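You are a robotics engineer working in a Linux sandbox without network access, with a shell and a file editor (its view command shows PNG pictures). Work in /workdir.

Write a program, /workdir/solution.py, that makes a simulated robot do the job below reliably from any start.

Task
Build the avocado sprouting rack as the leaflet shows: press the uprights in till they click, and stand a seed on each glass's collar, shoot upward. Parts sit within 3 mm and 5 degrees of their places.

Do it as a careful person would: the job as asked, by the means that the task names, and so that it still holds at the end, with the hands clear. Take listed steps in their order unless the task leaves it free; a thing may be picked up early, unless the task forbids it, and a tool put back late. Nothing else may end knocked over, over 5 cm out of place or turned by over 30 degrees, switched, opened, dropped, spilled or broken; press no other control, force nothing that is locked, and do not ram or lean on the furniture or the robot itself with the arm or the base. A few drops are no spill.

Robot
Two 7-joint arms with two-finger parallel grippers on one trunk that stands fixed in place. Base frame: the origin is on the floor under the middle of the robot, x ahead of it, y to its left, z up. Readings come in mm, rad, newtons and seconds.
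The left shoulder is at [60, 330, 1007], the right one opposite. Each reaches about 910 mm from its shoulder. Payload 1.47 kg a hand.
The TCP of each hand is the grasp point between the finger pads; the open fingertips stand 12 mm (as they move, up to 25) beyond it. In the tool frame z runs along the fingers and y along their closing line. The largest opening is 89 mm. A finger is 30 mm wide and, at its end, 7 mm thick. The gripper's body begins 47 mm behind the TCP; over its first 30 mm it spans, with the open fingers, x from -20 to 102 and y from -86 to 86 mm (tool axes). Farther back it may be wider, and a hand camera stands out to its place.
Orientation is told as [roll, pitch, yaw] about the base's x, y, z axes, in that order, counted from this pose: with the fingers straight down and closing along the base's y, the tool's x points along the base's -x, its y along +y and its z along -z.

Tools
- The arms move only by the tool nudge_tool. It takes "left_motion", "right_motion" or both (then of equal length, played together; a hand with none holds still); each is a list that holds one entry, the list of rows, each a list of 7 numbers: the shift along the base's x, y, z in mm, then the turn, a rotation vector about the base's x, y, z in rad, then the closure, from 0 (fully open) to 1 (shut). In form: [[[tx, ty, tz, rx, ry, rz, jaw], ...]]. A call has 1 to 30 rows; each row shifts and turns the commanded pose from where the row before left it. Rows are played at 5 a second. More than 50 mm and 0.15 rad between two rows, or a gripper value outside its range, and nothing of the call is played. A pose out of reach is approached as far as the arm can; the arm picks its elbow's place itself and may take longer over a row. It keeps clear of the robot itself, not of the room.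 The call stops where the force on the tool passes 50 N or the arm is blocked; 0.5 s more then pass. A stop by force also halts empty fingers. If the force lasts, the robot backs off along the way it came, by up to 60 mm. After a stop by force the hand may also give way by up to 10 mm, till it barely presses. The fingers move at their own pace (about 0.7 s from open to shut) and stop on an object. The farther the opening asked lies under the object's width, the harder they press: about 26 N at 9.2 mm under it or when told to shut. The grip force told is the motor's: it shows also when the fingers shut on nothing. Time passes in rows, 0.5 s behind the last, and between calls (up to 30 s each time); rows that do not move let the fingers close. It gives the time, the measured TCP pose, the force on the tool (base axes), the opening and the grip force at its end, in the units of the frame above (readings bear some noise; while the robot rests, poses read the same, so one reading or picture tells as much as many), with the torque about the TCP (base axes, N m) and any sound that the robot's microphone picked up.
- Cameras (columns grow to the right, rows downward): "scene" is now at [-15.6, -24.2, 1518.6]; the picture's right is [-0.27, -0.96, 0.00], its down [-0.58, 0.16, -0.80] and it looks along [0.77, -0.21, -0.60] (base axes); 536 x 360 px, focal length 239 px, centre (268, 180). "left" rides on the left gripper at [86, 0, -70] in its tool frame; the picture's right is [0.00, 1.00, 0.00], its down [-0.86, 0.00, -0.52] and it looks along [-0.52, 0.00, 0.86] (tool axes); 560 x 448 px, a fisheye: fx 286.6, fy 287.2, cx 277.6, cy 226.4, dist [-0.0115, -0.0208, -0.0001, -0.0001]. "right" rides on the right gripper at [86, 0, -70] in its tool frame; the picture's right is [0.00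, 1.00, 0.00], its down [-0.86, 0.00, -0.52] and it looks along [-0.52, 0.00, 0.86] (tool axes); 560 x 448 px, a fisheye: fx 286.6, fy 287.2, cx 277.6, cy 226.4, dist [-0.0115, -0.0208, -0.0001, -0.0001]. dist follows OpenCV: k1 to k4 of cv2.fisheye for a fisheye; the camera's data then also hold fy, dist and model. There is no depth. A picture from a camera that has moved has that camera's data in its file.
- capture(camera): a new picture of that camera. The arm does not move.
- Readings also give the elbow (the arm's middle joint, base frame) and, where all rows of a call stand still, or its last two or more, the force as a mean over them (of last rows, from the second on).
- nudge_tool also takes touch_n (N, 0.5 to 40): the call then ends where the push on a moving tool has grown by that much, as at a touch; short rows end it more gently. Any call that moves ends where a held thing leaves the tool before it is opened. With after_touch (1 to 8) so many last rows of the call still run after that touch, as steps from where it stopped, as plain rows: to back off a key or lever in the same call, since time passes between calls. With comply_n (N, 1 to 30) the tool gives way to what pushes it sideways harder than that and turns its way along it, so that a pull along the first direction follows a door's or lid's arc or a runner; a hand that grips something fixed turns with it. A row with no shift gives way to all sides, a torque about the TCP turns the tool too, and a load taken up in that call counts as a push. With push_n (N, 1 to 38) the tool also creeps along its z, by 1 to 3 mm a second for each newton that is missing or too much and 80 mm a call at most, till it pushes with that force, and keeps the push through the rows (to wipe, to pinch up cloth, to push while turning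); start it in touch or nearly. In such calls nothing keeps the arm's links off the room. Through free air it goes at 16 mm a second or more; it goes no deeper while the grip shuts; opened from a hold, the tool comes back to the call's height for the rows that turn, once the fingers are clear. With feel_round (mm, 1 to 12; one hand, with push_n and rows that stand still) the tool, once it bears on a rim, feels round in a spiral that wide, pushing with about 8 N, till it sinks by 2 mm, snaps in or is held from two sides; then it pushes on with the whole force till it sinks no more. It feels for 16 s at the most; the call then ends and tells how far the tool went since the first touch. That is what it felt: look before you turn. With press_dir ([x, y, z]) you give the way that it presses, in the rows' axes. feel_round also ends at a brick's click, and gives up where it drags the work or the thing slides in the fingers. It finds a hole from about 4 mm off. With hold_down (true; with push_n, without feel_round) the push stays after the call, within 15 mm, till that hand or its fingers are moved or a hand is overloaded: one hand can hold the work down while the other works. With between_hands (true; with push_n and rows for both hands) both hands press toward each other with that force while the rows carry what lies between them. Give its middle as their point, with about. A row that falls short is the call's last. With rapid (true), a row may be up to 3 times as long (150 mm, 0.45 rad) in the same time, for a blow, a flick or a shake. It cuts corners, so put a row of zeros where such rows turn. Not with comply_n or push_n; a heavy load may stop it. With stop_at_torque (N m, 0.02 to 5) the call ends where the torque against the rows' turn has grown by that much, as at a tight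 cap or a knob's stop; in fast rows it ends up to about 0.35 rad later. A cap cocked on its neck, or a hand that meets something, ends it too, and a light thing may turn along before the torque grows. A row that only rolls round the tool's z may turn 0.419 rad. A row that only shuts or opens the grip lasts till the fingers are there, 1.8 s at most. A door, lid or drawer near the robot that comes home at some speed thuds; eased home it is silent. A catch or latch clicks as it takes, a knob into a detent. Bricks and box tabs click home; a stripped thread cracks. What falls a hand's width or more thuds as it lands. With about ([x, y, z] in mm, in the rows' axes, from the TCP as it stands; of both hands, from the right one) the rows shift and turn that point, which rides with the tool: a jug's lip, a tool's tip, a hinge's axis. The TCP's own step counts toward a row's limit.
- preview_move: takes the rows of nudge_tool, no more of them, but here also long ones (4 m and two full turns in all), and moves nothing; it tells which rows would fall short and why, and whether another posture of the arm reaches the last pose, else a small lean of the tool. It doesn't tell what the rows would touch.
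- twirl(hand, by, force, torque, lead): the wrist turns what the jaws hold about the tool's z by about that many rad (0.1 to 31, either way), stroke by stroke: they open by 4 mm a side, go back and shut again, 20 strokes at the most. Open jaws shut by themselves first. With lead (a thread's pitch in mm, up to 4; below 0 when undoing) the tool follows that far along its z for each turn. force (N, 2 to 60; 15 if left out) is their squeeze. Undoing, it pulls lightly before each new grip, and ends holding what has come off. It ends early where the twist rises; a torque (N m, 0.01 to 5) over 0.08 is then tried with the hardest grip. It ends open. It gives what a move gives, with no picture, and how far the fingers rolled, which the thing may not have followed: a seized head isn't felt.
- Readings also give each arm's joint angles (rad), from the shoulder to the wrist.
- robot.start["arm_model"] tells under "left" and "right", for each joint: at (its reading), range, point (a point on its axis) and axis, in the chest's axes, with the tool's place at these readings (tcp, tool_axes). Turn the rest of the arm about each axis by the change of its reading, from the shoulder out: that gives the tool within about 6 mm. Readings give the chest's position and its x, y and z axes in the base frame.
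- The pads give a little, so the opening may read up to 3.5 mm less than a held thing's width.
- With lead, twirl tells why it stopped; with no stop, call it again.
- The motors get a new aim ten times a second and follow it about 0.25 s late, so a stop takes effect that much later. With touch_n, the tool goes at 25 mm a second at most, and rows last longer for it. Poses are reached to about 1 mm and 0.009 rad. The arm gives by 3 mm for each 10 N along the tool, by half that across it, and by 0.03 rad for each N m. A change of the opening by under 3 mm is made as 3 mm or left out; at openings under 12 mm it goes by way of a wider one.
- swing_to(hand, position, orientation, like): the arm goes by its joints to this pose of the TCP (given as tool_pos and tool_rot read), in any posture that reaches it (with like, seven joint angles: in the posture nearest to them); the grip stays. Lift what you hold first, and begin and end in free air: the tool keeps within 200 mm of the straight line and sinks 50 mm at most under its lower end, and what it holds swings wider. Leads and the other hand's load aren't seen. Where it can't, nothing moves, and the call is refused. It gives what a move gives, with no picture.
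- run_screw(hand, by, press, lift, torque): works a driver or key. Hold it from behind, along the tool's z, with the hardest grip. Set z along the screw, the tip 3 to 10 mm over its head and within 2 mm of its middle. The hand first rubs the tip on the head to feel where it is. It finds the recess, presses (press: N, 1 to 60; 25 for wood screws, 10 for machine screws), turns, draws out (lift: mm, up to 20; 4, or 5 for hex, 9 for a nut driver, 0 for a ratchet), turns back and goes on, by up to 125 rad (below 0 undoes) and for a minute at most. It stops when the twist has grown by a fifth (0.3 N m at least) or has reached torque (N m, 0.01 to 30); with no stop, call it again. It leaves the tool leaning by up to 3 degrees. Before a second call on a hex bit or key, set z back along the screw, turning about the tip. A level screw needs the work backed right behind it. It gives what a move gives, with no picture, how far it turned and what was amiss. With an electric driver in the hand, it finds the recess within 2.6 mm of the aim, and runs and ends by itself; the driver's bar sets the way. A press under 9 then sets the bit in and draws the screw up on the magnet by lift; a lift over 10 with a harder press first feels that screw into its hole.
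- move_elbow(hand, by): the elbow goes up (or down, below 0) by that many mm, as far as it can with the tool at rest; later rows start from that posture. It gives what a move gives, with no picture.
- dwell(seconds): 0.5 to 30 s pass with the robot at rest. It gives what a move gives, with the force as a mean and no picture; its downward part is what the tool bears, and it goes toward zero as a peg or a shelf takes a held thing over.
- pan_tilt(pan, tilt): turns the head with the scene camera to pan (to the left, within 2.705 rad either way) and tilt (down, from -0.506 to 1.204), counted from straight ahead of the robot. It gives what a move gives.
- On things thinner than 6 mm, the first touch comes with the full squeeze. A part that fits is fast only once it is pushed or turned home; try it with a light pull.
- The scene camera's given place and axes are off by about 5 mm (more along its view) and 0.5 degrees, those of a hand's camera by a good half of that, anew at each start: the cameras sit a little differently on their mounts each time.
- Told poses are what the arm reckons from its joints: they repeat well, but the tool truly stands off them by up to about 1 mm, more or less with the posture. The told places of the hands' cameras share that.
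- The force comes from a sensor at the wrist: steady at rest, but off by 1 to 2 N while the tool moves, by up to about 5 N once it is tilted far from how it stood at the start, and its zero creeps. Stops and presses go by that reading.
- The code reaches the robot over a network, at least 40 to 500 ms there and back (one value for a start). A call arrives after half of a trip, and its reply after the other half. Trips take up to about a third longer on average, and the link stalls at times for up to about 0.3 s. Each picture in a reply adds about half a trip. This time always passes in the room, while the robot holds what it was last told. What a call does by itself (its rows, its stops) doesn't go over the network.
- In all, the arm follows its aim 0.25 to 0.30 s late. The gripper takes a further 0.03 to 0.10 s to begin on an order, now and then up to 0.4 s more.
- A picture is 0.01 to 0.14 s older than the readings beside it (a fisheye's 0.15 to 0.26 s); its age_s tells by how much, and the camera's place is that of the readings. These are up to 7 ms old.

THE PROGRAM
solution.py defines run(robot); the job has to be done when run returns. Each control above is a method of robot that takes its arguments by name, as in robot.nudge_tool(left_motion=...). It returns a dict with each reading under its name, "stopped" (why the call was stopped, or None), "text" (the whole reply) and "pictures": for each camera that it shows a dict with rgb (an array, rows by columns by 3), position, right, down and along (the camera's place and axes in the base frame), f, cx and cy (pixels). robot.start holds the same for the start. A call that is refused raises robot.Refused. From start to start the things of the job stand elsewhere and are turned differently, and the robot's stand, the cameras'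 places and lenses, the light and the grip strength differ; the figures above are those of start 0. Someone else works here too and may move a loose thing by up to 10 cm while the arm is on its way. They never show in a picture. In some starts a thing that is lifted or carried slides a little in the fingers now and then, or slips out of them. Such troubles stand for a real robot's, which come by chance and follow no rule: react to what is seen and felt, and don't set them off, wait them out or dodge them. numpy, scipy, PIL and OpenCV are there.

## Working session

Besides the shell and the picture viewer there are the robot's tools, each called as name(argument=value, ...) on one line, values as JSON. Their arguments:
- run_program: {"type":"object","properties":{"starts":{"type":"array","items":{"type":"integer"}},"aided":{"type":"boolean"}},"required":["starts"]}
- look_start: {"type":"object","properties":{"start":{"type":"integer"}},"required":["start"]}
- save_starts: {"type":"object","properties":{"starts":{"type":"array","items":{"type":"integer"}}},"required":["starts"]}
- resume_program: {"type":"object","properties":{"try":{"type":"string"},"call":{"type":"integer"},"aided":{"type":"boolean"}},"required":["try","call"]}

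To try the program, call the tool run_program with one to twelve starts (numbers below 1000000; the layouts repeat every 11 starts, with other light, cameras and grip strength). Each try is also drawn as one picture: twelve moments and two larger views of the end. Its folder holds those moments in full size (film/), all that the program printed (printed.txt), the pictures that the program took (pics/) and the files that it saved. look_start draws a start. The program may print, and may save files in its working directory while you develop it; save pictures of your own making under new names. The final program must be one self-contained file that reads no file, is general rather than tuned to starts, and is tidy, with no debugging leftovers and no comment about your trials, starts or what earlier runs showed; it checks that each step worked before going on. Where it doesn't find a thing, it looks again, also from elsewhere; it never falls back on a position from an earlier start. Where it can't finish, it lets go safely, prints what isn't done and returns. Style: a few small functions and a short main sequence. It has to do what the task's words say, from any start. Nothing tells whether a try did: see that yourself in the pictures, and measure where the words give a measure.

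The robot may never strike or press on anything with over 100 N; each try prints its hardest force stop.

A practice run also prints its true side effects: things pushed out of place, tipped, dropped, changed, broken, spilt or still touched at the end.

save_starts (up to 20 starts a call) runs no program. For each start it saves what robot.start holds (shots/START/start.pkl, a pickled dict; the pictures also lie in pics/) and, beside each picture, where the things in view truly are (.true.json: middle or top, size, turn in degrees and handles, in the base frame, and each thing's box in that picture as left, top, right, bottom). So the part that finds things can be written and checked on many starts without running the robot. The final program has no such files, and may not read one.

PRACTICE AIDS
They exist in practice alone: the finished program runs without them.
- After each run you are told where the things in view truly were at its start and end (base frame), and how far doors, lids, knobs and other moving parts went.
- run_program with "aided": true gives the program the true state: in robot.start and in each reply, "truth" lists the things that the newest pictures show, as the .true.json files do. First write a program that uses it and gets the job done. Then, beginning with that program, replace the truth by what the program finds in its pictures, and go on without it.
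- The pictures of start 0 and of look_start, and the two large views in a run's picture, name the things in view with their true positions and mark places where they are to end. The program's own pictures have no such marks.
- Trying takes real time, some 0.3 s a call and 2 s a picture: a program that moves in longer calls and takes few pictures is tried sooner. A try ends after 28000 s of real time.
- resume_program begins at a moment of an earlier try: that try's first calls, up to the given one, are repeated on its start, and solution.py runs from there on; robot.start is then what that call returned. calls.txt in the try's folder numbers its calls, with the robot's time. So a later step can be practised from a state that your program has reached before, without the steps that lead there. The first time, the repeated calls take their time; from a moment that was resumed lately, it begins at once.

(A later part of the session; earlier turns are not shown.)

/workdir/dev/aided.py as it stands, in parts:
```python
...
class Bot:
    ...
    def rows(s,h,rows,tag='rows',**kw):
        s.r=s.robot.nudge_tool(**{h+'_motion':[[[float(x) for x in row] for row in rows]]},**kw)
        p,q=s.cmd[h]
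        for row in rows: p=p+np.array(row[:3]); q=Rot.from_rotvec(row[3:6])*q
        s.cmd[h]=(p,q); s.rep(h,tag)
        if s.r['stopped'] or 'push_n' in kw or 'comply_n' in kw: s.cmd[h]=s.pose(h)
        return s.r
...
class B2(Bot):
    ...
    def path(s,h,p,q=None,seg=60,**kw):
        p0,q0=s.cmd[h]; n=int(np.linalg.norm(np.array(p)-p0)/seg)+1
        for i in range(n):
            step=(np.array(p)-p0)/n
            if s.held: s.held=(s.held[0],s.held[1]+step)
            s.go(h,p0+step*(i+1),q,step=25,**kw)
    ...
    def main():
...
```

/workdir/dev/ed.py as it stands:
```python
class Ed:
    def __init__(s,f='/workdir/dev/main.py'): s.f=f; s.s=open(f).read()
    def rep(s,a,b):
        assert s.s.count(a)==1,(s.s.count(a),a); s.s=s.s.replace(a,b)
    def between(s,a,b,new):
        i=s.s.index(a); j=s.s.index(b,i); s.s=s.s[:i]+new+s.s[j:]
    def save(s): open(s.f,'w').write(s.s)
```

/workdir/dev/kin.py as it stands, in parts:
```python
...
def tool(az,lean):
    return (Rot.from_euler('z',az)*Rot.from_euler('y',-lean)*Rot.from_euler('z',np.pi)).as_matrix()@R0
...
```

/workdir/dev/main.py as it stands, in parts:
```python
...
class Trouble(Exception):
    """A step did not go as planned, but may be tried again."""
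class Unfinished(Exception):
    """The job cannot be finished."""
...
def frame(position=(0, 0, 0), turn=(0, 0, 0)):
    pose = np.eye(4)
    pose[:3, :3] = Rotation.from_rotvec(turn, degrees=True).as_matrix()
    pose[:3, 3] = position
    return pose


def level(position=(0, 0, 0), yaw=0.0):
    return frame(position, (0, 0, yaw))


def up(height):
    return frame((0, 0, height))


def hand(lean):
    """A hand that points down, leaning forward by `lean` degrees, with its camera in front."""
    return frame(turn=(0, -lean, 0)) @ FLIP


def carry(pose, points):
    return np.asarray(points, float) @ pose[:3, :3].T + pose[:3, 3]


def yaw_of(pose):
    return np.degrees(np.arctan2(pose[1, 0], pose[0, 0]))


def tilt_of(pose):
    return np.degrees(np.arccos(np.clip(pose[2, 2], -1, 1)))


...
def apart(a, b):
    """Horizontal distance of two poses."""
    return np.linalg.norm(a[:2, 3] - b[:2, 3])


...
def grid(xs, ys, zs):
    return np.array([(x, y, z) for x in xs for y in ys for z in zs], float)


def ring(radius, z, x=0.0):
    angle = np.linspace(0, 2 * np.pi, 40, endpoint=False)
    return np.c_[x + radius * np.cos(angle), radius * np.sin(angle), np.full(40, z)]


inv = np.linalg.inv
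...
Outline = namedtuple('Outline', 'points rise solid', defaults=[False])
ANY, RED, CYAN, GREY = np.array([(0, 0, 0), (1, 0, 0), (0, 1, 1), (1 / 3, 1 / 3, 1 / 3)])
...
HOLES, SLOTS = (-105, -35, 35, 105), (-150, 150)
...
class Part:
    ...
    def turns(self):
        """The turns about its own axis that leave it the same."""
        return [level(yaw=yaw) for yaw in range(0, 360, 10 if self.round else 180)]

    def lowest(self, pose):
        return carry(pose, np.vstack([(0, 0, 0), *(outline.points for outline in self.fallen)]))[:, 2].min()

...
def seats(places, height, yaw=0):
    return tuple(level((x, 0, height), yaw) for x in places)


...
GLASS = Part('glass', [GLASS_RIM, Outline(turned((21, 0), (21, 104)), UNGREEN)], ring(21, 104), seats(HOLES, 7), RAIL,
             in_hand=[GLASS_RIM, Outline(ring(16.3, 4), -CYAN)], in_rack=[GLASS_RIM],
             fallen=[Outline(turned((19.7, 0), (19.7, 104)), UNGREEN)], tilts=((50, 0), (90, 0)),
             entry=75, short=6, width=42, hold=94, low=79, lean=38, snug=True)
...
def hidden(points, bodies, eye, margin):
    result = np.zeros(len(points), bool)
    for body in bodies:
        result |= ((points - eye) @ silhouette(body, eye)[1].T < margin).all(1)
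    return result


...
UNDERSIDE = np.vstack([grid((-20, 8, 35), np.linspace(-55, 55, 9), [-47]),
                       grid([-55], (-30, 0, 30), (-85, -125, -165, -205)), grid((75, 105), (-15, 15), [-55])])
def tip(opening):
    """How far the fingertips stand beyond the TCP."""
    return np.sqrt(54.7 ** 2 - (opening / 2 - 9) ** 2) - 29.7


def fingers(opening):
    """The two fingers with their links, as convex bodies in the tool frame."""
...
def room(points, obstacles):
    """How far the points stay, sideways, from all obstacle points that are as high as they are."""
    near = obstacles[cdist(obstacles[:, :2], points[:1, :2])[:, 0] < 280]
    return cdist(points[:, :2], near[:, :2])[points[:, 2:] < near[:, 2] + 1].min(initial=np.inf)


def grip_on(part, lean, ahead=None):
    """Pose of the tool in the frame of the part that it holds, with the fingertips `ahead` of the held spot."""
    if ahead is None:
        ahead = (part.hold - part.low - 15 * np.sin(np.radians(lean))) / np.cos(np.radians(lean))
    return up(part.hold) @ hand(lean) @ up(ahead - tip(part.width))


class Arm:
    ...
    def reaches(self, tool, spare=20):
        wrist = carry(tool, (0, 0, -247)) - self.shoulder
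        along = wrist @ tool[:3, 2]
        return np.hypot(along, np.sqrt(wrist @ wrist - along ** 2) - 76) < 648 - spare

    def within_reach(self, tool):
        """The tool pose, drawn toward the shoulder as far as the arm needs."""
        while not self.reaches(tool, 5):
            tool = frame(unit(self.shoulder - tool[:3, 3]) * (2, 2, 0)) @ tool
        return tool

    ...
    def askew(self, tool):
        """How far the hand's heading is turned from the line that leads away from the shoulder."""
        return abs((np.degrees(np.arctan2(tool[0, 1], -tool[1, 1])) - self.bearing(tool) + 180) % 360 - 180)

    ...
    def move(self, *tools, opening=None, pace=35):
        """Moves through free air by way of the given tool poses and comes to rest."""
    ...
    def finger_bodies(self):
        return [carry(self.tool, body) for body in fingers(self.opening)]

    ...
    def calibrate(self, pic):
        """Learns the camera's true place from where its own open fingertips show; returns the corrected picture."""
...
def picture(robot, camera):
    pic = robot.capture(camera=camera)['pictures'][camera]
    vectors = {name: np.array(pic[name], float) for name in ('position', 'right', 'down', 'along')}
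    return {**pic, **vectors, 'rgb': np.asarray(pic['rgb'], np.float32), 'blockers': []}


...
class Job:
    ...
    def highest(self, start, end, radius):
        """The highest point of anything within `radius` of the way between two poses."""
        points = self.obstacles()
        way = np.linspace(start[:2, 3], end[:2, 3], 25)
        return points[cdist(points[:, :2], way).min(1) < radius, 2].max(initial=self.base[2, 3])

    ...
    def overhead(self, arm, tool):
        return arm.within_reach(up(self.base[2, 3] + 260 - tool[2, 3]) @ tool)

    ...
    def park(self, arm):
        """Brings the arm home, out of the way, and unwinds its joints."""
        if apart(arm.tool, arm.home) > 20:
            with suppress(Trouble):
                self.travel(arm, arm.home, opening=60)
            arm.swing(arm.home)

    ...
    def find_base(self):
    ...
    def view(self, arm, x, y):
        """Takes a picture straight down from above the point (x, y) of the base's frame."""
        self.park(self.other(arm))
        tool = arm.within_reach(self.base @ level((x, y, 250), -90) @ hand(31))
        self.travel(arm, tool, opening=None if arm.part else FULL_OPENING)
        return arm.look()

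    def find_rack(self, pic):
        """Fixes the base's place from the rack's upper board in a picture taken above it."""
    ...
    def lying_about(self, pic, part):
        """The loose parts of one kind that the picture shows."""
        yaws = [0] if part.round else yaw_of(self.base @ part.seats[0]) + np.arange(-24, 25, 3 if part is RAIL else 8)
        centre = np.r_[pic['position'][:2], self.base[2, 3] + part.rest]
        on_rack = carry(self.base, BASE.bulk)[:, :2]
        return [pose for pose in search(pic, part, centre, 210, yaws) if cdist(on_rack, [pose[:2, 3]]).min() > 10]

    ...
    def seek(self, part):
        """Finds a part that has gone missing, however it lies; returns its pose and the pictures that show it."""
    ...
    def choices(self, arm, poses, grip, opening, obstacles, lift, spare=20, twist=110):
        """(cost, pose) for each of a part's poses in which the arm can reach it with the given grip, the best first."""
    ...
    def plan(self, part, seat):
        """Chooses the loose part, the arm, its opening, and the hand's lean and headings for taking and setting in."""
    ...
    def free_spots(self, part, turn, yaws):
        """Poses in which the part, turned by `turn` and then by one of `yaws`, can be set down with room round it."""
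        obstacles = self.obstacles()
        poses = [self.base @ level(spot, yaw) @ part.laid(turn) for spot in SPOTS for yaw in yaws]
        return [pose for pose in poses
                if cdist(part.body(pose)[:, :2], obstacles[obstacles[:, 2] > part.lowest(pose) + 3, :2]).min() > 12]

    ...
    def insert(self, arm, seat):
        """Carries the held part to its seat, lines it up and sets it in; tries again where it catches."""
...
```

```bash
cd /workdir; grep -A22 "^RESCUE left" runs/038_start52/log.txt | cut -c1-330 | head -24; grep -B4 -A4 REFUSED runs/036_start45/log.txt | cut -c1-330; grep SURVEY runs/038_start53/log.txt | head -2
```

```text
RESCUE left L 65 take lean -25 askew 124 put [699.2 -26.9 773.7] tilt 0 askew 0 cpu 1208
  .102 469.7 l n4 d[ 0.   0.  -5.9]  -> [399.9, 470.0, 1014.2] F[-0.1, 0.4, -0.1] w59.9 j[-0.475, -0.503, 0.035, 2.421, 0.11, 1.068, -0.489] 
  .103 swing_to [-0.197, -0.522, -0.164, 2.435, -0.101, 1.047, 0.089] 
  .104 swing_to [0.552, 0.794, 0.003, 0.799, -0.005, 1.375, 0.005] 
  .105 swing_to [0.168, 1.028, 1.299, 0.913, -1.407, 1.655, -1.723] 
  .106 480.1 l n7 d[   0.4   -0.4 -161.8]  -> [662.3, -42.5, 851.9] F[-0.4, 0.4, 0.0] w30.0 j[0.038, 1.171, 1.197, 1.222, -1.496, 1.395, -1.504] 
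  .107 481.0 l n1 d[-0.   0.2  0.1] touch -> [662.5, -42.3, 851.9] F[-0.5, 0.5, -0.1] w30.0 j[0.038, 1.171, 1.197, 1.22, -1.496, 1.395, -1.504] 
  .108 482.2 l n3 d[0. 0. 0.]  -> [662.3, -42.1, 851.8] F[-0.5, 0.1, -0.1] w30.0 j[0.044, 1.169, 1.194, 1.216, -1.494, 1.4, -1.501] 
    fit#3 stand_up pics [109] share 0.78 moved [ 0.8 -0.9 -0. ] [0. 0. 0.]
  .110 483.8 l n3 d[ 0.7 -0.9  0.1]  -> [663.7, -42.8, 852.1] F[-0.3, 0.6, 0.0] w30.0 j[0.051, 1.175, 1.192, 1.203, -1.491, 1.401, -1.515] 
  .111 487.2 l n14 d[  0.   0. -40.] touch -> [663.5, -43.0, 811.2] F[-0.2, 0.4, -0.1] w30.0 j[0.049, 1.234, 1.169, 1.22, -1.543, 1.358, -1.478] 
LOWER False -10.1 [-0.2  0.4 -0.1] None
  .112 488.5 l n1 d[0. 0. 0.]  -> [663.4, -43.1, 811.4] F[-0.3, 0.4, 0.2] w12.0 j[0.049, 1.234, 1.169, 1.22, -1.541, 1.358, -1.478] 
  .113 490.9 l n9 d[  0.3  -0.4 201.4]  -> [663.7, -42.7, 1012.9] F[-0.4, 0.6, -0.5] w12.0 j[0.18, 1.031, 1.288, 0.899, -1.407, 1.649, -1.724] 
REFUSED swing_to it found no way there; nothing moved {'hand': 'left', 'position': [663.4, -43.1, 1013.6750081134687], 'orientation': [0.0, 0.17453292519943275, 2.5878045133401084], 'like': [0, 0, 0, 1.9, 0, 1.3, 0]}
  .114 494.1 l n23 d[-0.1 -0.1  0.2]  -> [661.8, -42.1, 1011.3] F[-0.8, 0.4, 0.1] w12.0 j[0.585, 1.065, 0.354, 0.339, -0.581, 1.665, -1.267] ['left hand out of reach, approached as far as the arm can: row 8 (row 8: the arm is stretched; short by 2.0 mm and 0.052 rad)']
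REFUSED swing_to it found no way there; nothing moved {'hand': 'left', 'position': [684.3459148616898, -18.572447640796007, 1013.6750081134687], 'orientation': [0.0, 0.17453292519943298, 2.6323992723594496], 'like': [0, 0, 0, 1.9, 0, 1.3, 0]}
  .115 495.3 l n16 d[22.5 23.5  2.4]  -> [661.9, -39.7, 1010.9] F[-0.5, 0.4, 0.0] w12.0 j[0.574, 1.049, 0.342, 0.365, -0.552, 1.658, -1.169] ['left hand out of reach, approached as far as the arm can: row 2 (row 2: the arm is stretched; short by 4.0 mm and 0.105 rad)']
  .116 502.3 l n30 d[  0.    0.  -59.7] touch -> [661.4, -40.1, 951.6] F[-0.3, 0.6, -0.2] w12.0 j[0.511, 0.855, 0.248, 0.883, -0.445, 1.344, -1.079] 
  .117 508.9 l n30 d[  0.    0.  -59.7] touch -> [662.1, -39.4, 890.9] F[-0.5, 0.4, 0.0] w12.0 j[0.492, 0.869, 0.239, 1.033, -0.463, 1.19, -1.031] 
  .118 515.5 l n30 d[  0.    0.  -59.7] touch -> [661.6, -39.8, 830.9] F[-0.6, 0.6, 0.0] w12.0 j[0.489, 0.922, 0.225, 1.11, -0.485, 1.068, -0.99] 
  .119 517.2 l n5 d[ 0.   0.  -9.9] touch -> [661.6, -39.8, 821.2] F[-0.3, 0.9, -0.1] w12.0 j[0.49, 0.934, 0.222, 1.115, -0.49, 1.051, -0.983] 
LOWER False -9.8 [-0.3  0.9 -0.1] err [ 0.4  0.3 -0.1] tilt 76.5/77 true [667.0, -28.0, 809.0] yaw -16.0
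  .338 800.3 r n1 d[0. 0. 0.]  -> [705.3, -359.3, 783.7] F[2.1, -0.2, -1.1] w34.8 j[-0.058, 0.922, 0.01, 2.08, -0.01, -1.016, 0.072] 
  .339 802.7 r n9 d[  0.3  -0.5 228.6]  -> [705.5, -359.5, 1012.0] F[2.2, -0.6, -1.6] w34.8 j[-0.066, 0.265, 0.017, 2.257, -0.016, -0.536, 0.086] 
  .340 swing_to [-0.075, 0.461, 0.04, 1.344, -0.021, 1.162, 0.009] 
  .341 swing_to [0.459, 0.442, 0.213, 1.382, -0.103, 1.154, 0.063] 
REFUSED swing_to it found no way there; nothing moved {'hand': 'right', 'position': [572.8173919114864, 34.97730979145462, 1012.2470265903564], 'orientation': [1.1102230246251565e-16, -0.6970517044749581, -1.1657206376532412], 'like': [0, 0, 0, 1.9, 0, 1.3, 0]}
  .342 810.9 r n17 d[-8.5 -6.3 -0.1]  -> [572.0, 34.8, 1012.5] F[-0.4, 0.4, -1.8] w34.8 j[1.049, 0.944, -0.51, 0.689, -0.265, 1.782, -1.318] 
  .343 812.3 r n4 d[  8.4   5.8 -68.1]  -> [580.0, 40.3, 944.2] F[-0.4, 0.4, -1.9] w34.8 j[1.061, 0.965, -0.482, 0.843, -0.265, 1.63, -1.237] 
  .344 818.5 r n28 d[   0.2    0.1 -138.3] touch -> [580.5, 40.3, 806.9] F[-0.3, 0.4, -1.7] w34.8 j[1.058, 1.075, -0.428, 1.025, -0.269, 1.377, -1.096] 
  .345 819.7 r n3 d[0. 0. 0.]  -> [580.5, 40.4, 807.4] F[-0.4, 0.5, -1.7] w34.8 j[1.058, 1.075, -0.428, 1.025, -0.269, 1.377, -1.096] 
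SURVEY upright [array([596.2, 228.7, 760.2]), array([580.9,  65.4, 760.2])]
SURVEY rail [array([600.1, -83.4, 754.2])]
```

```bash
cd /workdir; python3 - <<'E'
import sys; sys.path.insert(0,'dev')
from ed import Ed
e=Ed()
e.rep('''    def within_reach(self, tool):
        """The tool pose, drawn toward the shoulder as far as the arm needs."""
        while not self.reaches(tool, 5):''','''    def within_reach(self, tool, spare=5):
        """The tool pose, drawn toward the shoulder as far as the arm needs."""
        while not self.reaches(tool, spare):''')
e.rep('''    def overhead(self, arm, tool):
        return arm.within_reach(up(self.base[2, 3] + 260 - tool[2, 3]) @ tool)
''','''    def overhead(self, arm, tool, spare=70):
        """The tool pose high above everything, with enough reach to spare for turning the hand."""
        return arm.within_reach(up(self.base[2, 3] + 260 - tool[2, 3]) @ tool, spare)
''')
e.rep('''        arm.move(arm.within_reach(up(max(0, self.highest(tool, tool, 110) + 70 - tool[2, 3])) @ tool), opening=opening)
''','''        clear = up(max(0, self.highest(tool, tool, 110) + 70 - tool[2, 3])) @ tool
        arm.move(self.overhead(arm, tool, 5), arm.within_reach(clear), opening=opening)
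''')
e.save()
E
awk 'length>120{print FILENAME": "FNR": "length}' dev/main.py | wc -l; awk 'length>120{print FNR": "$0}' dev/main.py
```

```text
14
118:         self.in_hand, self.in_rack, self.fallen = (o or self.outlines for o in (self.in_hand, self.in_rack, self.fallen))
154:     return [Outline(grid((-x, x), (-6, 6), zs), rise, True) for x, zs in ((18, (0, 12)), (28, (12, 62)), (13, (62, 81)))]
181: COLLAR = Part('collar', [Outline(ring(24.5, 19), -GREY), Outline(ring(6, 6), GREY)], ring(24.5, 19), seats(HOLES, 103), GLASS,
249:         rows.append(np.c_[points, outward[side], np.tile(outline.rise, (len(run), 1))][~hidden(points, others, eye, 0.3)])
551:         return {**picture(self.robot, self.side), 'position': carry(self.tool, self.camera), 'blockers': self.finger_bodies()}
714:                 new = [pose for pose in self.lying_about(pic, part) if all(apart(pose, old) > part.radius for old in known)]
745:         index = min((i for i, (p, _) in enumerate(self.built) if p is part.on), key=lambda i: apart(self.built[i][1], seat))
759:             askew, roll, clearance = arm.askew(tool), abs(tool[2, 1]), carry(tool, UNDERSIDE)[:, 2].min() - self.base[2, 3]
760:             if askew < twist and roll < 0.5 and clearance > 2 and arm.reaches(tool, spare) and arm.reaches(up(lift) @ tool, spare):
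795:                 swept = carry(grip, np.vstack([UNDERSIDE, *fingers(part.width), *fingers(opening - 8), *fingers(opening)]))
804:                         cost = take[0] + put[0] + extra + 0.1 * abs(lean - 20 - tilt_of(pose) / 2) - ahead + 0.03 * put[1][0, 3]
813:         """Looks at the part from just above it and again with the fingers round it; takes it and returns where it stood."""
898:         tool = next(t for t in (top @ hand(lean) @ frame((15, 0, -tip(0))) for lean in range(8, 60, 2)) if arm.reaches(up(30) @ t))
928:             guesses, slack = [goal @ frame(turn=turn) for turn in grid(*[(-10, 0, 10)] * 2, [0])], (3, 3, 0.7, 6, 6, 0.01)
```

```bash
cd /workdir; cp dev/main.py dev/main_v7.py; python3 - <<'E'
import sys; sys.path.insert(0,'dev')
from ed import Ed
e=Ed()
e.rep('''        self.in_hand, self.in_rack, self.fallen = (o or self.outlines for o in (self.in_hand, self.in_rack, self.fallen))
''','''        self.in_hand = self.in_hand or self.outlines
        self.in_rack = self.in_rack or self.outlines
        self.fallen = self.fallen or self.outlines
''')
e.rep('''    return [Outline(grid((-x, x), (-6, 6), zs), rise, True) for x, zs in ((18, (0, 12)), (28, (12, 62)), (13, (62, 81)))]
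''','''    blocks = (18, (0, 12)), (28, (12, 62)), (13, (62, 81))
    return [Outline(grid((-half, half), (-6, 6), heights), rise, True) for half, heights in blocks]
''')
e.rep('''COLLAR = Part('collar', [Outline(ring(24.5, 19), -GREY), Outline(ring(6, 6), GREY)], ring(24.5, 19), seats(HOLES, 103), GLASS,
''','''COLLAR = Part('collar', [Outline(ring(24.5, 19), -GREY), Outline(ring(6, 6), GREY)], ring(24.5, 19),
              seats(HOLES, 103), GLASS,
''')
e.rep('''        rows.append(np.c_[points, outward[side], np.tile(outline.rise, (len(run), 1))][~hidden(points, others, eye, 0.3)])
''','''        shown = ~hidden(points, others, eye, 0.3)
        rows.append(np.c_[points, outward[side], np.tile(outline.rise, (len(run), 1))][shown])
''')
e.rep('''        return {**picture(self.robot, self.side), 'position': carry(self.tool, self.camera), 'blockers': self.finger_bodies()}
''','''        pic = picture(self.robot, self.side)
        return {**pic, 'position': carry(self.tool, self.camera), 'blockers': self.finger_bodies()}
''')
e.rep('''                known = self.loose[part]
                new = [pose for pose in self.lying_about(pic, part) if all(apart(pose, old) > part.radius for old in known)]
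''','''                known, seen = self.loose[part], self.lying_about(pic, part)
                new = [pose for pose in seen if all(apart(pose, old) > part.radius for old in known)]
''')
e.rep('''        index = min((i for i, (p, _) in enumerate(self.built) if p is part.on), key=lambda i: apart(self.built[i][1], seat))
        under = self.built[index][1]
''','''        under = min((s for p, s in self.built if p is part.on), key=lambda s: apart(s, seat))
''')
e.rep('''            askew, roll, clearance = arm.askew(tool), abs(tool[2, 1]), carry(tool, UNDERSIDE)[:, 2].min() - self.base[2, 3]
            if askew < twist and roll < 0.5 and clearance > 2 and arm.reaches(tool, spare) and arm.reaches(up(lift) @ tool, spare):
''','''            askew, roll = arm.askew(tool), abs(tool[2, 1])
            clearance = carry(tool, UNDERSIDE)[:, 2].min() - self.base[2, 3]
            reached = arm.reaches(tool, spare) and arm.reaches(up(lift) @ tool, spare)
            if reached and askew < twist and roll < 0.5 and clearance > 2:
''')
e.between('''    def plan_rescue(self''','''    # -- handling a part''','''    def roomy_choice(self, arm, part, poses, grip, opening, obstacles):
        """The best (cost, pose), as a list of one or none, at which the fingers can open and shut untouched."""
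        bodies = [body for width in (part.width, opening - 8, opening) for body in fingers(width)]
        swept = carry(grip, np.vstack([UNDERSIDE, *bodies]))
        for cost, pose in self.choices(arm, poses, grip, opening, obstacles, 40, spare=10, twist=180):
            points = carry(pose, swept)
            if points[:, 2].min() > part.lowest(pose) + 1.5 and room(points, obstacles) > 2.5:
                return [(cost, pose)]
        return []

    def plan_rescue(self, part, pose, sideways):
        """Chooses the arm, the grip and the spot for standing a part up or, at a cost, for laying it down better."""
        square = yaw_of(part.seats[0]) + np.array([-30, -15, 0, 15, 30, 150, 165, 180, 195, 210])
        goals = [(0, self.free_spots(part, up(0), range(0, 360, 20) if part.round else square))]
        if tilt_of(pose) > 45:
            goals += [(60, self.free_spots(part, frame(turn=(0, 90, 0)) @ inv(sideways), (20, 40, 140, 160)))]
        plans, obstacles = [], self.obstacles()
        for arm, lean, ahead in product(self.arms, range(-130, 131, 5), (14, 10, 6, 2, -2)):
            grip = sideways @ grip_on(part, lean, ahead)
            grip_cost = 0.1 * abs(lean - 20 - tilt_of(pose) / 2) - ahead
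            takes = self.roomy_choice(arm, part, pose @ part.turns(), grip, part.width + 18, obstacles)
            for (take_cost, take), (extra, spots) in product(takes, goals):
                for put_cost, put in self.roomy_choice(arm, part, spots, grip, part.width + 10, obstacles):
                    plans.append((grip_cost + take_cost + put_cost + extra + 0.03 * put[0, 3], arm, grip, take, put))
        if not plans:
            raise Unfinished(f'a fallen {part.name} is out of reach')
        return min(plans, key=lambda plan: plan[0])[1:]

''')
e.rep('''        """Looks at the part from just above it and again with the fingers round it; takes it and returns where it stood."""''',
      '''        """Looks at the part from just above and again with the fingers round it; takes it and returns its pose."""''')
e.rep('''        tool = next(t for t in (top @ hand(lean) @ frame((15, 0, -tip(0))) for lean in range(8, 60, 2)) if arm.reaches(up(30) @ t))
''','''        for lean in range(8, 60, 2):
            tool = top @ hand(lean) @ frame((15, 0, -tip(0)))
            if arm.reaches(up(30) @ tool):
                break
''')
e.rep('''            guesses, slack = [goal @ frame(turn=turn) for turn in grid(*[(-10, 0, 10)] * 2, [0])], (3, 3, 0.7, 6, 6, 0.01)
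''','''            guesses = [goal @ frame(turn=turn) for turn in grid((-10, 0, 10), (-10, 0, 10), [0])]
            slack = (3, 3, 0.7, 6, 6, 0.01)
''')
e.between('''    def get_bearings(self):''','''    def lying_about''','''    def calibrate(self, arm):
        """Looks at the base with a hand's camera, which learns its own place; returns the base's height as seen."""
        for x, y in ((40, 20), (0, 70), (90, -20)):
            with suppress(Trouble):
                self.find_rack(arm.calibrate(self.view(arm, x * arm.sign, y)))
                return self.base[2, 3]
        raise Unfinished(f"the {arm.side} camera does not show the rack's base and the fingers")

    def get_bearings(self):
        """Finds the rack's base with the head's camera and then, closely, with the camera of each hand."""
        self.find_base()
        height = np.mean([self.calibrate(arm) for arm in self.arms])
        self.base = level((*self.base[:2, 3], height), yaw_of(self.base))

''')
e.rep('''        raise Trouble("the rack's base was not found")''','''        raise Unfinished("the rack's base was not found")''')
e.rep('''        with suppress(Trouble):
            job.park(arm)
''','''        with suppress(Trouble, robot.Refused):
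            job.park(arm)
''')
e.save()
E
awk 'length>120{print FNR": "$0}' dev/main.py; python3 -m pyflakes dev/main.py 2>&1 | head; sed -n '/^class Job/,/def find_base/p' dev/main.py | sed -n '55,80p'; sed -n '/def fit_part/,$p' dev/main.py
```

```text
python3.13: No module named pyflakes
        arm.move(tool)

    def other(self, arm):
        return self.arms[arm is self.arms[0]]

    def nearer_arm(self, point):
        """The arm on whose side a point of the base's frame lies."""
        return self.arms[int(carry(self.base, point)[1] < 0)]

    def park(self, arm):
        """Brings the arm home, out of the way, and unwinds its joints."""
        if apart(arm.tool, arm.home) > 20:
            with suppress(Trouble):
                self.travel(arm, arm.home, opening=60)
            arm.swing(arm.home)

    # -- finding things

    def find_base(self):
    def fit_part(self, part):
        """Fetches one loose part and sets it into the open seat that is farthest from where the parts lie."""
        self.open[part].sort(key=lambda seat: apart(self.base @ seat, self.loose[part][0]))
        plan = self.plan(part, self.open[part][-1])
        if plan is None:
            return self.stand_up(part, self.loose[part].pop())
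        index, arm, grip, pose, goal, opening = plan
        self.park(self.other(arm))
        self.travel(arm, up(part.top - part.low + 10) @ pose @ grip, opening=opening)
        self.last_pose = self.loose[part].pop(index)
        clicks, done = self.clicks(), False
        try:
            pose = self.pick(arm, part, pose, grip)
            done = self.insert(arm, goal)
        finally:
            if arm.holds() and not done:
                self.put_back(arm, pose)
            self.release(arm, part)
        if not done:
            raise Trouble(f'the {part.name} does not go into its place')
        if part is UPRIGHT:
            self.click_in(arm, goal, clicks)
        elif not self.seated(arm, part, goal):
            raise Trouble(f'the {part.name} does not sit in its place')
        self.built.append((part, self.open[part].pop()))

    def release(self, arm, part):
        if arm.part:
            self.last_pose = arm.tool @ inv(arm.grip)
        arm.let_go(part)

    def stand_up(self, part, pose):
        """Takes a part as it lies and sets it down on a free spot, on its foot where one move allows that."""
        held, sideways = part, up(0)
        if part is UPRIGHT and abs(pose[2, 1]) > abs(pose[2, 0]):
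            held, sideways = replace(part, width=56, hold=45), level(yaw=90)
        arm, grip, pose, spot = self.plan_rescue(held, pose, sideways)
        self.park(self.other(arm))
        try:
            self.swoop(arm, up(40) @ pose @ grip, opening=held.width + 18)
            pics, middle = [arm.look()], frame(carry(pose, (0, 0, part.top / 2)))
            seen, _ = fit(pics, moved(part.fallen, inv(middle) @ pose), middle, (2, 2, 0.05, 0.05, 0.05, 2))
            pose = seen @ inv(middle) @ pose
            if filled(pics, part, pose) < 0.6:
                raise Trouble(f'the {part.name} is not where it was seen')
            arm.move(up(40) @ pose @ grip)
            arm.lower((pose @ grip)[2, 3], 3, 4)
            arm.take(held, pose, grip)
            self.swoop(arm, up(15) @ spot @ arm.grip)
            arm.check_held()
        finally:
            if arm.holds():
                arm.lower((spot @ arm.grip)[2, 3] - 8, 2, 3)
            self.release(arm, held)
            self.rise(arm)
        if tilt_of(spot) < 1:
            self.loose[part].append(spot)

    def retrieve(self, part):
        """Seeks a missing part; one that stands counts as loose again, any other is stood up to be sought anew."""
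        self.inspect(part)
        pose, pics = self.seek(part)
        for arm in self.arms:
            self.park(arm)
        level_pose = self.standing(part, pose, pics)
        if level_pose is None:
            self.stand_up(part, pose)
        else:
            self.loose[part].append(level_pose)

    def build(self, part):
        """Fills all seats of one kind of part."""
        for _ in range(len(part.seats) + 16):
            try:
                if len(self.loose[part]) < len(self.open[part]):
                    self.retrieve(part)
                else:
                    self.fit_part(part)
            except Trouble as trouble:
                print(f'Trying again: {trouble}.')
                for arm in self.arms:
                    self.park(arm)
            if not self.open[part]:
                return
        raise Unfinished(f'one {part.name} could not be put in place')


def run(robot):
    job = Job(robot)
    try:
        for arm in job.arms:
            arm.swing(arm.home)
        job.get_bearings()
        job.survey()
        for part in STEPS:
            job.build(part)
        print('The rack is built.')
    except (Trouble, Unfinished, robot.Refused) as trouble:
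        left = ', '.join(f'{len(seats)} x {part.name}' for part, seats in job.open.items() if seats)
        print(f'Not done: {left} ({trouble}).')
    for arm in job.arms:
        with suppress(Trouble, robot.Refused):
            job.park(arm)
```

```bash
cd /workdir; python3 - <<'E'
import sys; sys.path.insert(0,'dev')
from ed import Ed
e=Ed()
e.rep('''        if apart(arm.tool, arm.home) > 20:
            with suppress''','''        if self.base is not None and apart(arm.tool, arm.home) > 20:
            with suppress''')
e.rep('''    def other(self, arm):''','''    def park_both(self):
        for arm in self.arms:
            with suppress(Trouble):
                self.park(arm)

    def other(self, arm):''')
e.rep('''        pose, pics = self.seek(part)
        for arm in self.arms:
            self.park(arm)
''','''        pose, pics = self.seek(part)
        self.park_both()
''')
e.rep('''                print(f'Trying again: {trouble}.')
                for arm in self.arms:
                    self.park(arm)
''','''                print(f'Trying again: {trouble}.')
                self.park_both()
''')
e.rep('''    for arm in job.arms:
        with suppress(Trouble, robot.Refused):
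            job.park(arm)
''','''    job.park_both()
''')
# keep park and park_both next to each other
s=e.s
i=s.index('    def park_both'); j=s.index('    def other(self, arm):'); block=s[i:j]; s=s[:i]+s[j:]
k=s.index('    # -- finding things'); e.s=s[:k]+block+s[k:]
e.save()
E
python3 - <<'E'
import ast,re
src=open('/workdir/dev/main.py').read(); t=ast.parse(src)
names=[n.name for n in ast.walk(t) if isinstance(n,(ast.FunctionDef,ast.ClassDef))]+[x.id for n in t.body if isinstance(n,ast.Assign) for tg in n.targets for x in ast.walk(tg) if isinstance(x,ast.Name)]
print('unused:',[n for n in names if len(re.findall(r'\b'+n+r'\b',src))<2])
print(sorted(((n.end_lineno-n.lineno+1,n.name) for n in ast.walk(t) if isinstance(n,ast.FunctionDef)),reverse=True)[:8], len(src.split('\n')))
E
grep -n "#" dev/main.py | grep -v -- "# --" | cut -c1-150; cp dev/main.py solution.py
```

```text
unused: ['__post_init__']
[(27, 'fit'), (26, 'stand_up'), (25, 'fit_part'), (22, 'measure'), (21, 'search_fallen'), (19, 'press'), (17, 'seek'), (17, 'plan_rescue')] 1063
87:# A convex shape, and the mix of red, green and blue that rises from its inside to its outside (ANY: any change).
98:    outlines: list          # what shows of it on the table
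99:    bulk: np.ndarray        # points on its upper side, for keeping clear of it
100:    seats: tuple            # where it belongs, in the frame of the rack's base
101:    on: 'Part' = None       # the part that it is lined up with
102:    in_hand: list = None    # what shows of it in the fingers, if that differs
103:    in_rack: list = None    # what shows of it in its seat, if that differs
104:    fallen: list = None     # what shows of it however it lies, if that differs
105:    tilts: tuple = ()       # the tilts about its x and y at which it may come to rest when it falls
106:    entry: float = 0        # how far it sinks from meeting the rack to its seat
107:    short: float = 4        # how far above its seat a touch still counts as home
108:    width: float = 0        # between the finger pads
109:    hold: float = 0         # height at which the pads hold it
110:    low: float = 0          # height of the lowest corner of the fingers
111:    lean: int = 10          # least lean of the hand
112:    stage: float = 70       # how far in front of its seat it is measured in the fingers
113:    rest: float = 0         # height of its foot over the table as it is laid out
115:    snug: bool = False      # whether it fits so closely that it may catch on the rim
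400:# Points on the underside of the hand's body, its wrist and its camera, in the tool frame.
438:        self.part = None                # what it holds
439:        self.taken = self.grip = None   # the tool's pose in that part's frame: as it was taken, and as last measured
581:# Where to look from, in the base's frame (x along it to the left, y toward the robot).
583:# Where to seek a part that has gone missing, the three views of each such place, and where to stand it up.
587:# Small offsets from the seat for successive attempts at setting a part in: along, across, and a twist of its ends.
589:# Hops round the aim, for a part that stands on the rim of its hole.
591:# Ways in which a part may have shifted in the fingers: forward and down in mm, and its tilt in degrees.
603:        self.last_pose = None           # of the part that was last handled
604:        self.tried = []                 # poses at which missing parts were believed to be
```

run_program(starts=[100,101,102,103,104,105])

```text
start 100: the program ran to its end; ended at 515 s after 257 calls; force stops 0; side effects: none; picture: runs/039_start100/film.png
truly, at the start (base frame, mm): rack base middle [705.0, -77.0, 764.0], turned -87.0 degrees; sprouting glass middle [687.0, 163.0, 806.0], turned -87.0 degrees; sprouting glass middle [683.0, 242.0, 806.0], turned -87.0 degrees; sprouting glass middle [767.0, 167.0, 806.0], turned -87.0 degrees; sprouting glass middle [763.0, 247.0, 806.0], turned -87.0 degrees; rack rail middle [595.0, -83.0, 760.0], turned -87.0 degrees; seed collar middle [608.0, -317.0, 763.0], turned -87.0 degrees; sprouted seed middle [763.0, -309.0, 785.0], turned -87.0 degrees; seed collar middle [612.0, -402.0, 763.0], turned -87.0 degrees; sprouted seed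 middle [767.0, -379.0, 785.0], turned -37.0 degrees; seed collar middle [690.0, -313.0, 763.0], turned -87.0 degrees; sprouted seed middle [831.0, -305.0, 785.0], turned 13.0 degrees; seed collar middle [694.0, -398.0, 763.0], turned -87.0 degrees; sprouted seed middle [835.0, -375.0, 785.0], turned 63.0 degrees; rack upright middle [586.0, 229.0, 800.0], turned -87.0 degrees; rack upright middle [590.0, 165.0, 800.0], turned -87.0 degrees
truly, at the end (base frame, mm): rack base middle [705.0, -77.0, 764.0], turned -87.0 degrees; sprouting glass middle [700.0, 29.0, 813.0], turned -113.0 degrees; sprouting glass middle [710.0, -181.0, 813.0], turned -114.0 degrees; sprouting glass middle [703.0, -41.0, 813.0], turned -114.0 degrees; sprouting glass middle [707.0, -112.0, 813.0], turned -114.0 degrees; rack rail middle [705.0, -76.0, 830.0], turned -87.0 degrees; seed collar middle [700.0, 29.0, 867.0], turned -54.0 degrees; sprouted seed middle [702.0, -40.0, 894.0], turned -51.0 degrees; seed collar middle [703.0, -41.0, 867.0], turned -24.0 degrees; sprouted seed middle [700.0, 29.0, 894.0], turned -23.0 degrees; seed collar middle [710.0, -181.0, 867.0], turned -73.0 degrees; sprouted seed middle [707.0, -112.0, 894.0], turned 16.0 degrees; seed collar middle [707.0, -113.0, 867.0], turned -34.0 degrees; sprouted seed middle [710.0, -181.0, 894.0], turned 66.0 degrees; rack upright middle [697.0, 73.0, 803.0], turned -87.0 degrees; rack upright middle [713.0, -227.0, 803.0], turned -87.0 degrees
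The rack is built.

start 101: the program ran to its end; ended at 565 s after 281 calls; force stops 0; side effects: none; picture: runs/039_start101/film.png
truly, at the start (base frame, mm): rack base middle [695.0, -7.0, 764.0], turned -90.0 degrees; sprouting glass middle [691.0, 233.0, 806.0], turned -90.0 degrees; sprouting glass middle [691.0, 313.0, 806.0], turned -90.0 degrees; sprouting glass middle [771.0, 233.0, 806.0], turned -90.0 degrees; sprouting glass middle [771.0, 313.0, 806.0], turned -90.0 degrees; rack rail middle [585.0, -6.0, 760.0], turned -90.0 degrees; seed collar middle [585.0, -241.0, 763.0], turned -90.0 degrees; sprouted seed middle [741.0, -242.0, 785.0], turned -90.0 degrees; seed collar middle [584.0, -326.0, 763.0], turned -90.0 degrees; sprouted seed middle [741.0, -312.0, 785.0], turned -40.0 degrees; seed collar middle [667.0, -242.0, 763.0], turned -90.0 degrees; sprouted seed middle [809.0, -242.0, 785.0], turned 10.0 degrees; seed collar middle [666.0, -327.0, 763.0], turned -90.0 degrees; sprouted seed middle [809.0, -312.0, 785.0], turned 60.0 degrees; rack upright middle [594.0, 306.0, 800.0], turned -90.0 degrees; rack upright middle [594.0, 242.0, 800.0], turned -90.0 degrees
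truly, at the end (base frame, mm): rack base middle [695.0, -6.0, 764.0], turned -90.0 degrees; sprouting glass middle [696.0, 30.0, 813.0], turned -101.0 degrees; sprouting glass middle [694.0, -40.0, 813.0], turned -120.0 degrees; sprouting glass middle [696.0, 100.0, 813.0], turned -131.0 degrees; sprouting glass middle [694.0, -110.0, 813.0], turned -120.0 degrees; rack rail middle [695.0, -5.0, 830.0], turned -90.0 degrees; seed collar middle [695.0, -40.0, 867.0], turned -50.0 degrees; sprouted seed middle [694.0, -39.0, 894.0], turned -109.0 degrees; seed collar middle [697.0, 100.0, 867.0], turned -60.0 degrees; sprouted seed middle [696.0, 31.0, 894.0], turned -31.0 degrees; seed collar middle [695.0, -110.0, 867.0], turned -81.0 degrees; sprouted seed middle [694.0, -110.0, 894.0], turned -1.0 degrees; seed collar middle [696.0, 30.0, 867.0], turned -40.0 degrees; sprouted seed middle [696.0, 101.0, 894.0], turned 89.0 degrees; rack upright middle [695.0, -156.0, 803.0], turned -90.0 degrees; rack upright middle [696.0, 144.0, 803.0], turned -90.0 degrees
Trying again: the rail is not where it was seen.
The rack is built.

start 102: the program ran to its end; ended at 571 s after 256 calls; force stops 0; side effects: none; picture: runs/039_start102/film.png
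truly, at the start (base frame, mm): rack base middle [703.0, -35.0, 764.0], turned -88.0 degrees; sprouting glass middle [688.0, 204.0, 806.0], turned -88.0 degrees; sprouting glass middle [684.0, 284.0, 806.0], turned -88.0 degrees; sprouting glass middle [768.0, 208.0, 806.0], turned -88.0 degrees; sprouting glass middle [764.0, 288.0, 806.0], turned -88.0 degrees; rack rail middle [593.0, -40.0, 760.0], turned -88.0 degrees; seed collar middle [603.0, -275.0, 763.0], turned -88.0 degrees; sprouted seed middle [759.0, -268.0, 785.0], turned -88.0 degrees; seed collar middle [607.0, -360.0, 763.0], turned -88.0 degrees; sprouted seed middle [762.0, -338.0, 785.0], turned -38.0 degrees; seed collar middle [685.0, -271.0, 763.0], turned -88.0 degrees; sprouted seed middle [827.0, -265.0, 785.0], turned 12.0 degrees; seed collar middle [689.0, -356.0, 763.0], turned -88.0 degrees; sprouted seed middle [830.0, -335.0, 785.0], turned 62.0 degrees; rack upright middle [588.0, 272.0, 800.0], turned -88.0 degrees; rack upright middle [590.0, 208.0, 800.0], turned -88.0 degrees
truly, at the end (base frame, mm): rack base middle [703.0, -35.0, 764.0], turned -87.0 degrees; sprouting glass middle [700.0, 70.0, 813.0], turned -125.0 degrees; sprouting glass middle [706.0, -70.0, 813.0], turned -125.0 degrees; sprouting glass middle [702.0, 0.0, 813.0], turned -105.0 degrees; sprouting glass middle [709.0, -140.0, 813.0], turned -124.0 degrees; rack rail middle [704.0, -35.0, 830.0], turned -87.0 degrees; seed collar middle [706.0, -70.0, 867.0], turned -45.0 degrees; sprouted seed middle [705.0, -69.0, 894.0], turned -125.0 degrees; seed collar middle [702.0, 0.0, 867.0], turned -35.0 degrees; sprouted seed middle [701.0, 1.0, 894.0], turned -34.0 degrees; seed collar middle [709.0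, -140.0, 867.0], turned -75.0 degrees; sprouted seed middle [708.0, -140.0, 894.0], turned 15.0 degrees; seed collar middle [699.0, 71.0, 867.0], turned -55.0 degrees; sprouted seed middle [699.0, 71.0, 894.0], turned 75.0 degrees; rack upright middle [697.0, 115.0, 803.0], turned -88.0 degrees; rack upright middle [710.0, -185.0, 803.0], turned -87.0 degrees
The rack is built.

start 103: the program ran to its end; ended at 600 s after 268 calls; force stops 0; side effects: none; picture: runs/039_start103/film.png
truly, at the start (base frame, mm): rack base middle [698.0, -78.0, 764.0], turned -90.0 degrees; sprouting glass middle [692.0, 162.0, 806.0], turned -90.0 degrees; sprouting glass middle [691.0, 242.0, 806.0], turned -90.0 degrees; sprouting glass middle [772.0, 162.0, 806.0], turned -90.0 degrees; sprouting glass middle [771.0, 242.0, 806.0], turned -90.0 degrees; rack rail middle [588.0, -79.0, 760.0], turned -90.0 degrees; seed collar middle [590.0, -314.0, 763.0], turned -90.0 degrees; sprouted seed middle [746.0, -313.0, 785.0], turned -90.0 degrees; seed collar middle [590.0, -399.0, 763.0], turned -90.0 degrees; sprouted seed middle [746.0, -383.0, 785.0], turned -40.0 degrees; seed collar middle [672.0, -313.0, 763.0], turned -90.0 degrees; sprouted seed middle [814.0, -312.0, 785.0], turned 10.0 degrees; seed collar middle [672.0, -398.0, 763.0], turned -90.0 degrees; sprouted seed middle [814.0, -382.0, 785.0], turned 60.0 degrees; rack upright middle [594.0, 233.0, 800.0], turned -90.0 degrees; rack upright middle [595.0, 169.0, 800.0], turned -90.0 degrees
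truly, at the end (base frame, mm): rack base middle [698.0, -78.0, 764.0], turned -90.0 degrees; sprouting glass middle [699.0, 27.0, 813.0], turned -129.0 degrees; sprouting glass middle [700.0, -183.0, 813.0], turned -120.0 degrees; sprouting glass middle [699.0, -43.0, 813.0], turned -109.0 degrees; sprouting glass middle [700.0, -113.0, 813.0], turned -120.0 degrees; rack rail middle [699.0, -78.0, 830.0], turned -90.0 degrees; seed collar middle [699.0, 27.0, 867.0], turned -61.0 degrees; sprouted seed middle [700.0, -114.0, 894.0], turned -107.0 degrees; seed collar middle [699.0, -43.0, 867.0], turned -29.0 degrees; sprouted seed middle [699.0, -44.0, 894.0], turned -40.0 degrees; seed collar middle [700.0, -183.0, 867.0], turned -79.0 degrees; sprouted seed middle [700.0, 26.0, 894.0], turned 20.0 degrees; seed collar middle [700.0, -113.0, 867.0], turned -39.0 degrees; sprouted seed middle [701.0, -182.0, 894.0], turned 60.0 degrees; rack upright middle [697.0, 72.0, 803.0], turned -90.0 degrees; rack upright middle [699.0, -228.0, 803.0], turned -90.0 degrees
The rack is built.

start 104: the program ran to its end; ended at 688 s after 283 calls; force stops 0; side effects: none; picture: runs/039_start104/film.png
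truly, at the start (base frame, mm): rack base middle [703.0, -30.0, 764.0], turned -87.0 degrees; sprouting glass middle [686.0, 209.0, 806.0], turned -87.0 degrees; sprouting glass middle [681.0, 289.0, 806.0], turned -87.0 degrees; sprouting glass middle [765.0, 214.0, 806.0], turned -87.0 degrees; sprouting glass middle [761.0, 293.0, 806.0], turned -87.0 degrees; rack rail middle [593.0, -36.0, 760.0], turned -87.0 degrees; seed collar middle [605.0, -270.0, 763.0], turned -87.0 degrees; sprouted seed middle [761.0, -262.0, 785.0], turned -87.0 degrees; seed collar middle [610.0, -355.0, 763.0], turned -87.0 degrees; sprouted seed middle [765.0, -332.0, 785.0], turned -37.0 degrees; seed collar middle [687.0, -266.0, 763.0], turned -87.0 degrees; sprouted seed middle [829.0, -259.0, 785.0], turned 13.0 degrees; seed collar middle [692.0, -351.0, 763.0], turned -87.0 degrees; sprouted seed middle [833.0, -329.0, 785.0], turned 63.0 degrees; rack upright middle [585.0, 276.0, 800.0], turned -87.0 degrees; rack upright middle [588.0, 212.0, 800.0], turned -87.0 degrees
truly, at the end (base frame, mm): rack base middle [703.0, -30.0, 764.0], turned -87.0 degrees; sprouting glass middle [697.0, 74.0, 813.0], turned -124.0 degrees; sprouting glass middle [706.0, -65.0, 813.0], turned -124.0 degrees; sprouting glass middle [702.0, 5.0, 813.0], turned -104.0 degrees; sprouting glass middle [709.0, -136.0, 813.0], turned -124.0 degrees; rack rail middle [703.0, -30.0, 830.0], turned -87.0 degrees; seed collar middle [706.0, -66.0, 867.0], turned -44.0 degrees; sprouted seed middle [701.0, 5.0, 894.0], turned -124.0 degrees; seed collar middle [702.0, 4.0, 867.0], turned -34.0 degrees; sprouted seed middle [697.0, 73.0, 894.0], turned -14.0 degrees; seed collar middle [709.0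, -137.0, 867.0], turned -73.0 degrees; sprouted seed middle [709.0, -136.0, 894.0], turned 5.0 degrees; seed collar middle [697.0, 74.0, 867.0], turned -55.0 degrees; sprouted seed middle [706.0, -65.0, 894.0], turned 66.0 degrees; rack upright middle [695.0, 120.0, 803.0], turned -88.0 degrees; rack upright middle [711.0, -180.0, 803.0], turned -87.0 degrees
Trying again: the rail is not where it was seen.
Trying again: the rail is not where it was seen.
The rack is built.

start 105: the program ran to its end; ended at 630 s after 283 calls; force stops 0; side effects: none; picture: runs/039_start105/film.png
truly, at the start (base frame, mm): rack base middle [695.0, -80.0, 764.0], turned -90.0 degrees; sprouting glass middle [692.0, 160.0, 806.0], turned -90.0 degrees; sprouting glass middle [692.0, 240.0, 806.0], turned -90.0 degrees; sprouting glass middle [772.0, 160.0, 806.0], turned -90.0 degrees; sprouting glass middle [772.0, 240.0, 806.0], turned -90.0 degrees; rack rail middle [585.0, -79.0, 760.0], turned -90.0 degrees; seed collar middle [583.0, -314.0, 763.0], turned -90.0 degrees; sprouted seed middle [739.0, -315.0, 785.0], turned -90.0 degrees; seed collar middle [582.0, -399.0, 763.0], turned -90.0 degrees; sprouted seed middle [738.0, -385.0, 785.0], turned -40.0 degrees; seed collar middle [665.0, -314.0, 763.0], turned -90.0 degrees; sprouted seed middle [807.0, -316.0, 785.0], turned 10.0 degrees; seed collar middle [664.0, -399.0, 763.0], turned -90.0 degrees; sprouted seed middle [806.0, -386.0, 785.0], turned 60.0 degrees; rack upright middle [595.0, 233.0, 800.0], turned -90.0 degrees; rack upright middle [595.0, 169.0, 800.0], turned -90.0 degrees
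truly, at the end (base frame, mm): rack base middle [695.0, -80.0, 764.0], turned -90.0 degrees; sprouting glass middle [696.0, 25.0, 813.0], turned -131.0 degrees; sprouting glass middle [694.0, -184.0, 813.0], turned -121.0 degrees; sprouting glass middle [695.0, -46.0, 813.0], turned -111.0 degrees; sprouting glass middle [695.0, -115.0, 813.0], turned -121.0 degrees; rack rail middle [694.0, -80.0, 830.0], turned -90.0 degrees; seed collar middle [697.0, 25.0, 867.0], turned -66.0 degrees; sprouted seed middle [696.0, -114.0, 894.0], turned -129.0 degrees; seed collar middle [696.0, -47.0, 867.0], turned -30.0 degrees; sprouted seed middle [695.0, -47.0, 894.0], turned -41.0 degrees; seed collar middle [694.0, -185.0, 867.0], turned -42.0 degrees; sprouted seed middle [696.0, 24.0, 894.0], turned 8.0 degrees; seed collar middle [696.0, -116.0, 867.0], turned -40.0 degrees; sprouted seed middle [694.0, -186.0, 894.0], turned 58.0 degrees; rack upright middle [696.0, 70.0, 803.0], turned -91.0 degrees; rack upright middle [693.0, -230.0, 803.0], turned -91.0 degrees
Trying again: the collar is not where it was seen.
The rack is built.
```

```bash
cd /workdir; cmp dev/main.py solution.py && echo same; wc -l solution.py; ls; ls -d */ | head -50
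```

```text
same
1062 solution.py
dev
pics
runs
shots
solution.py
start0
dev/
pics/
runs/
shots/
start0/
```

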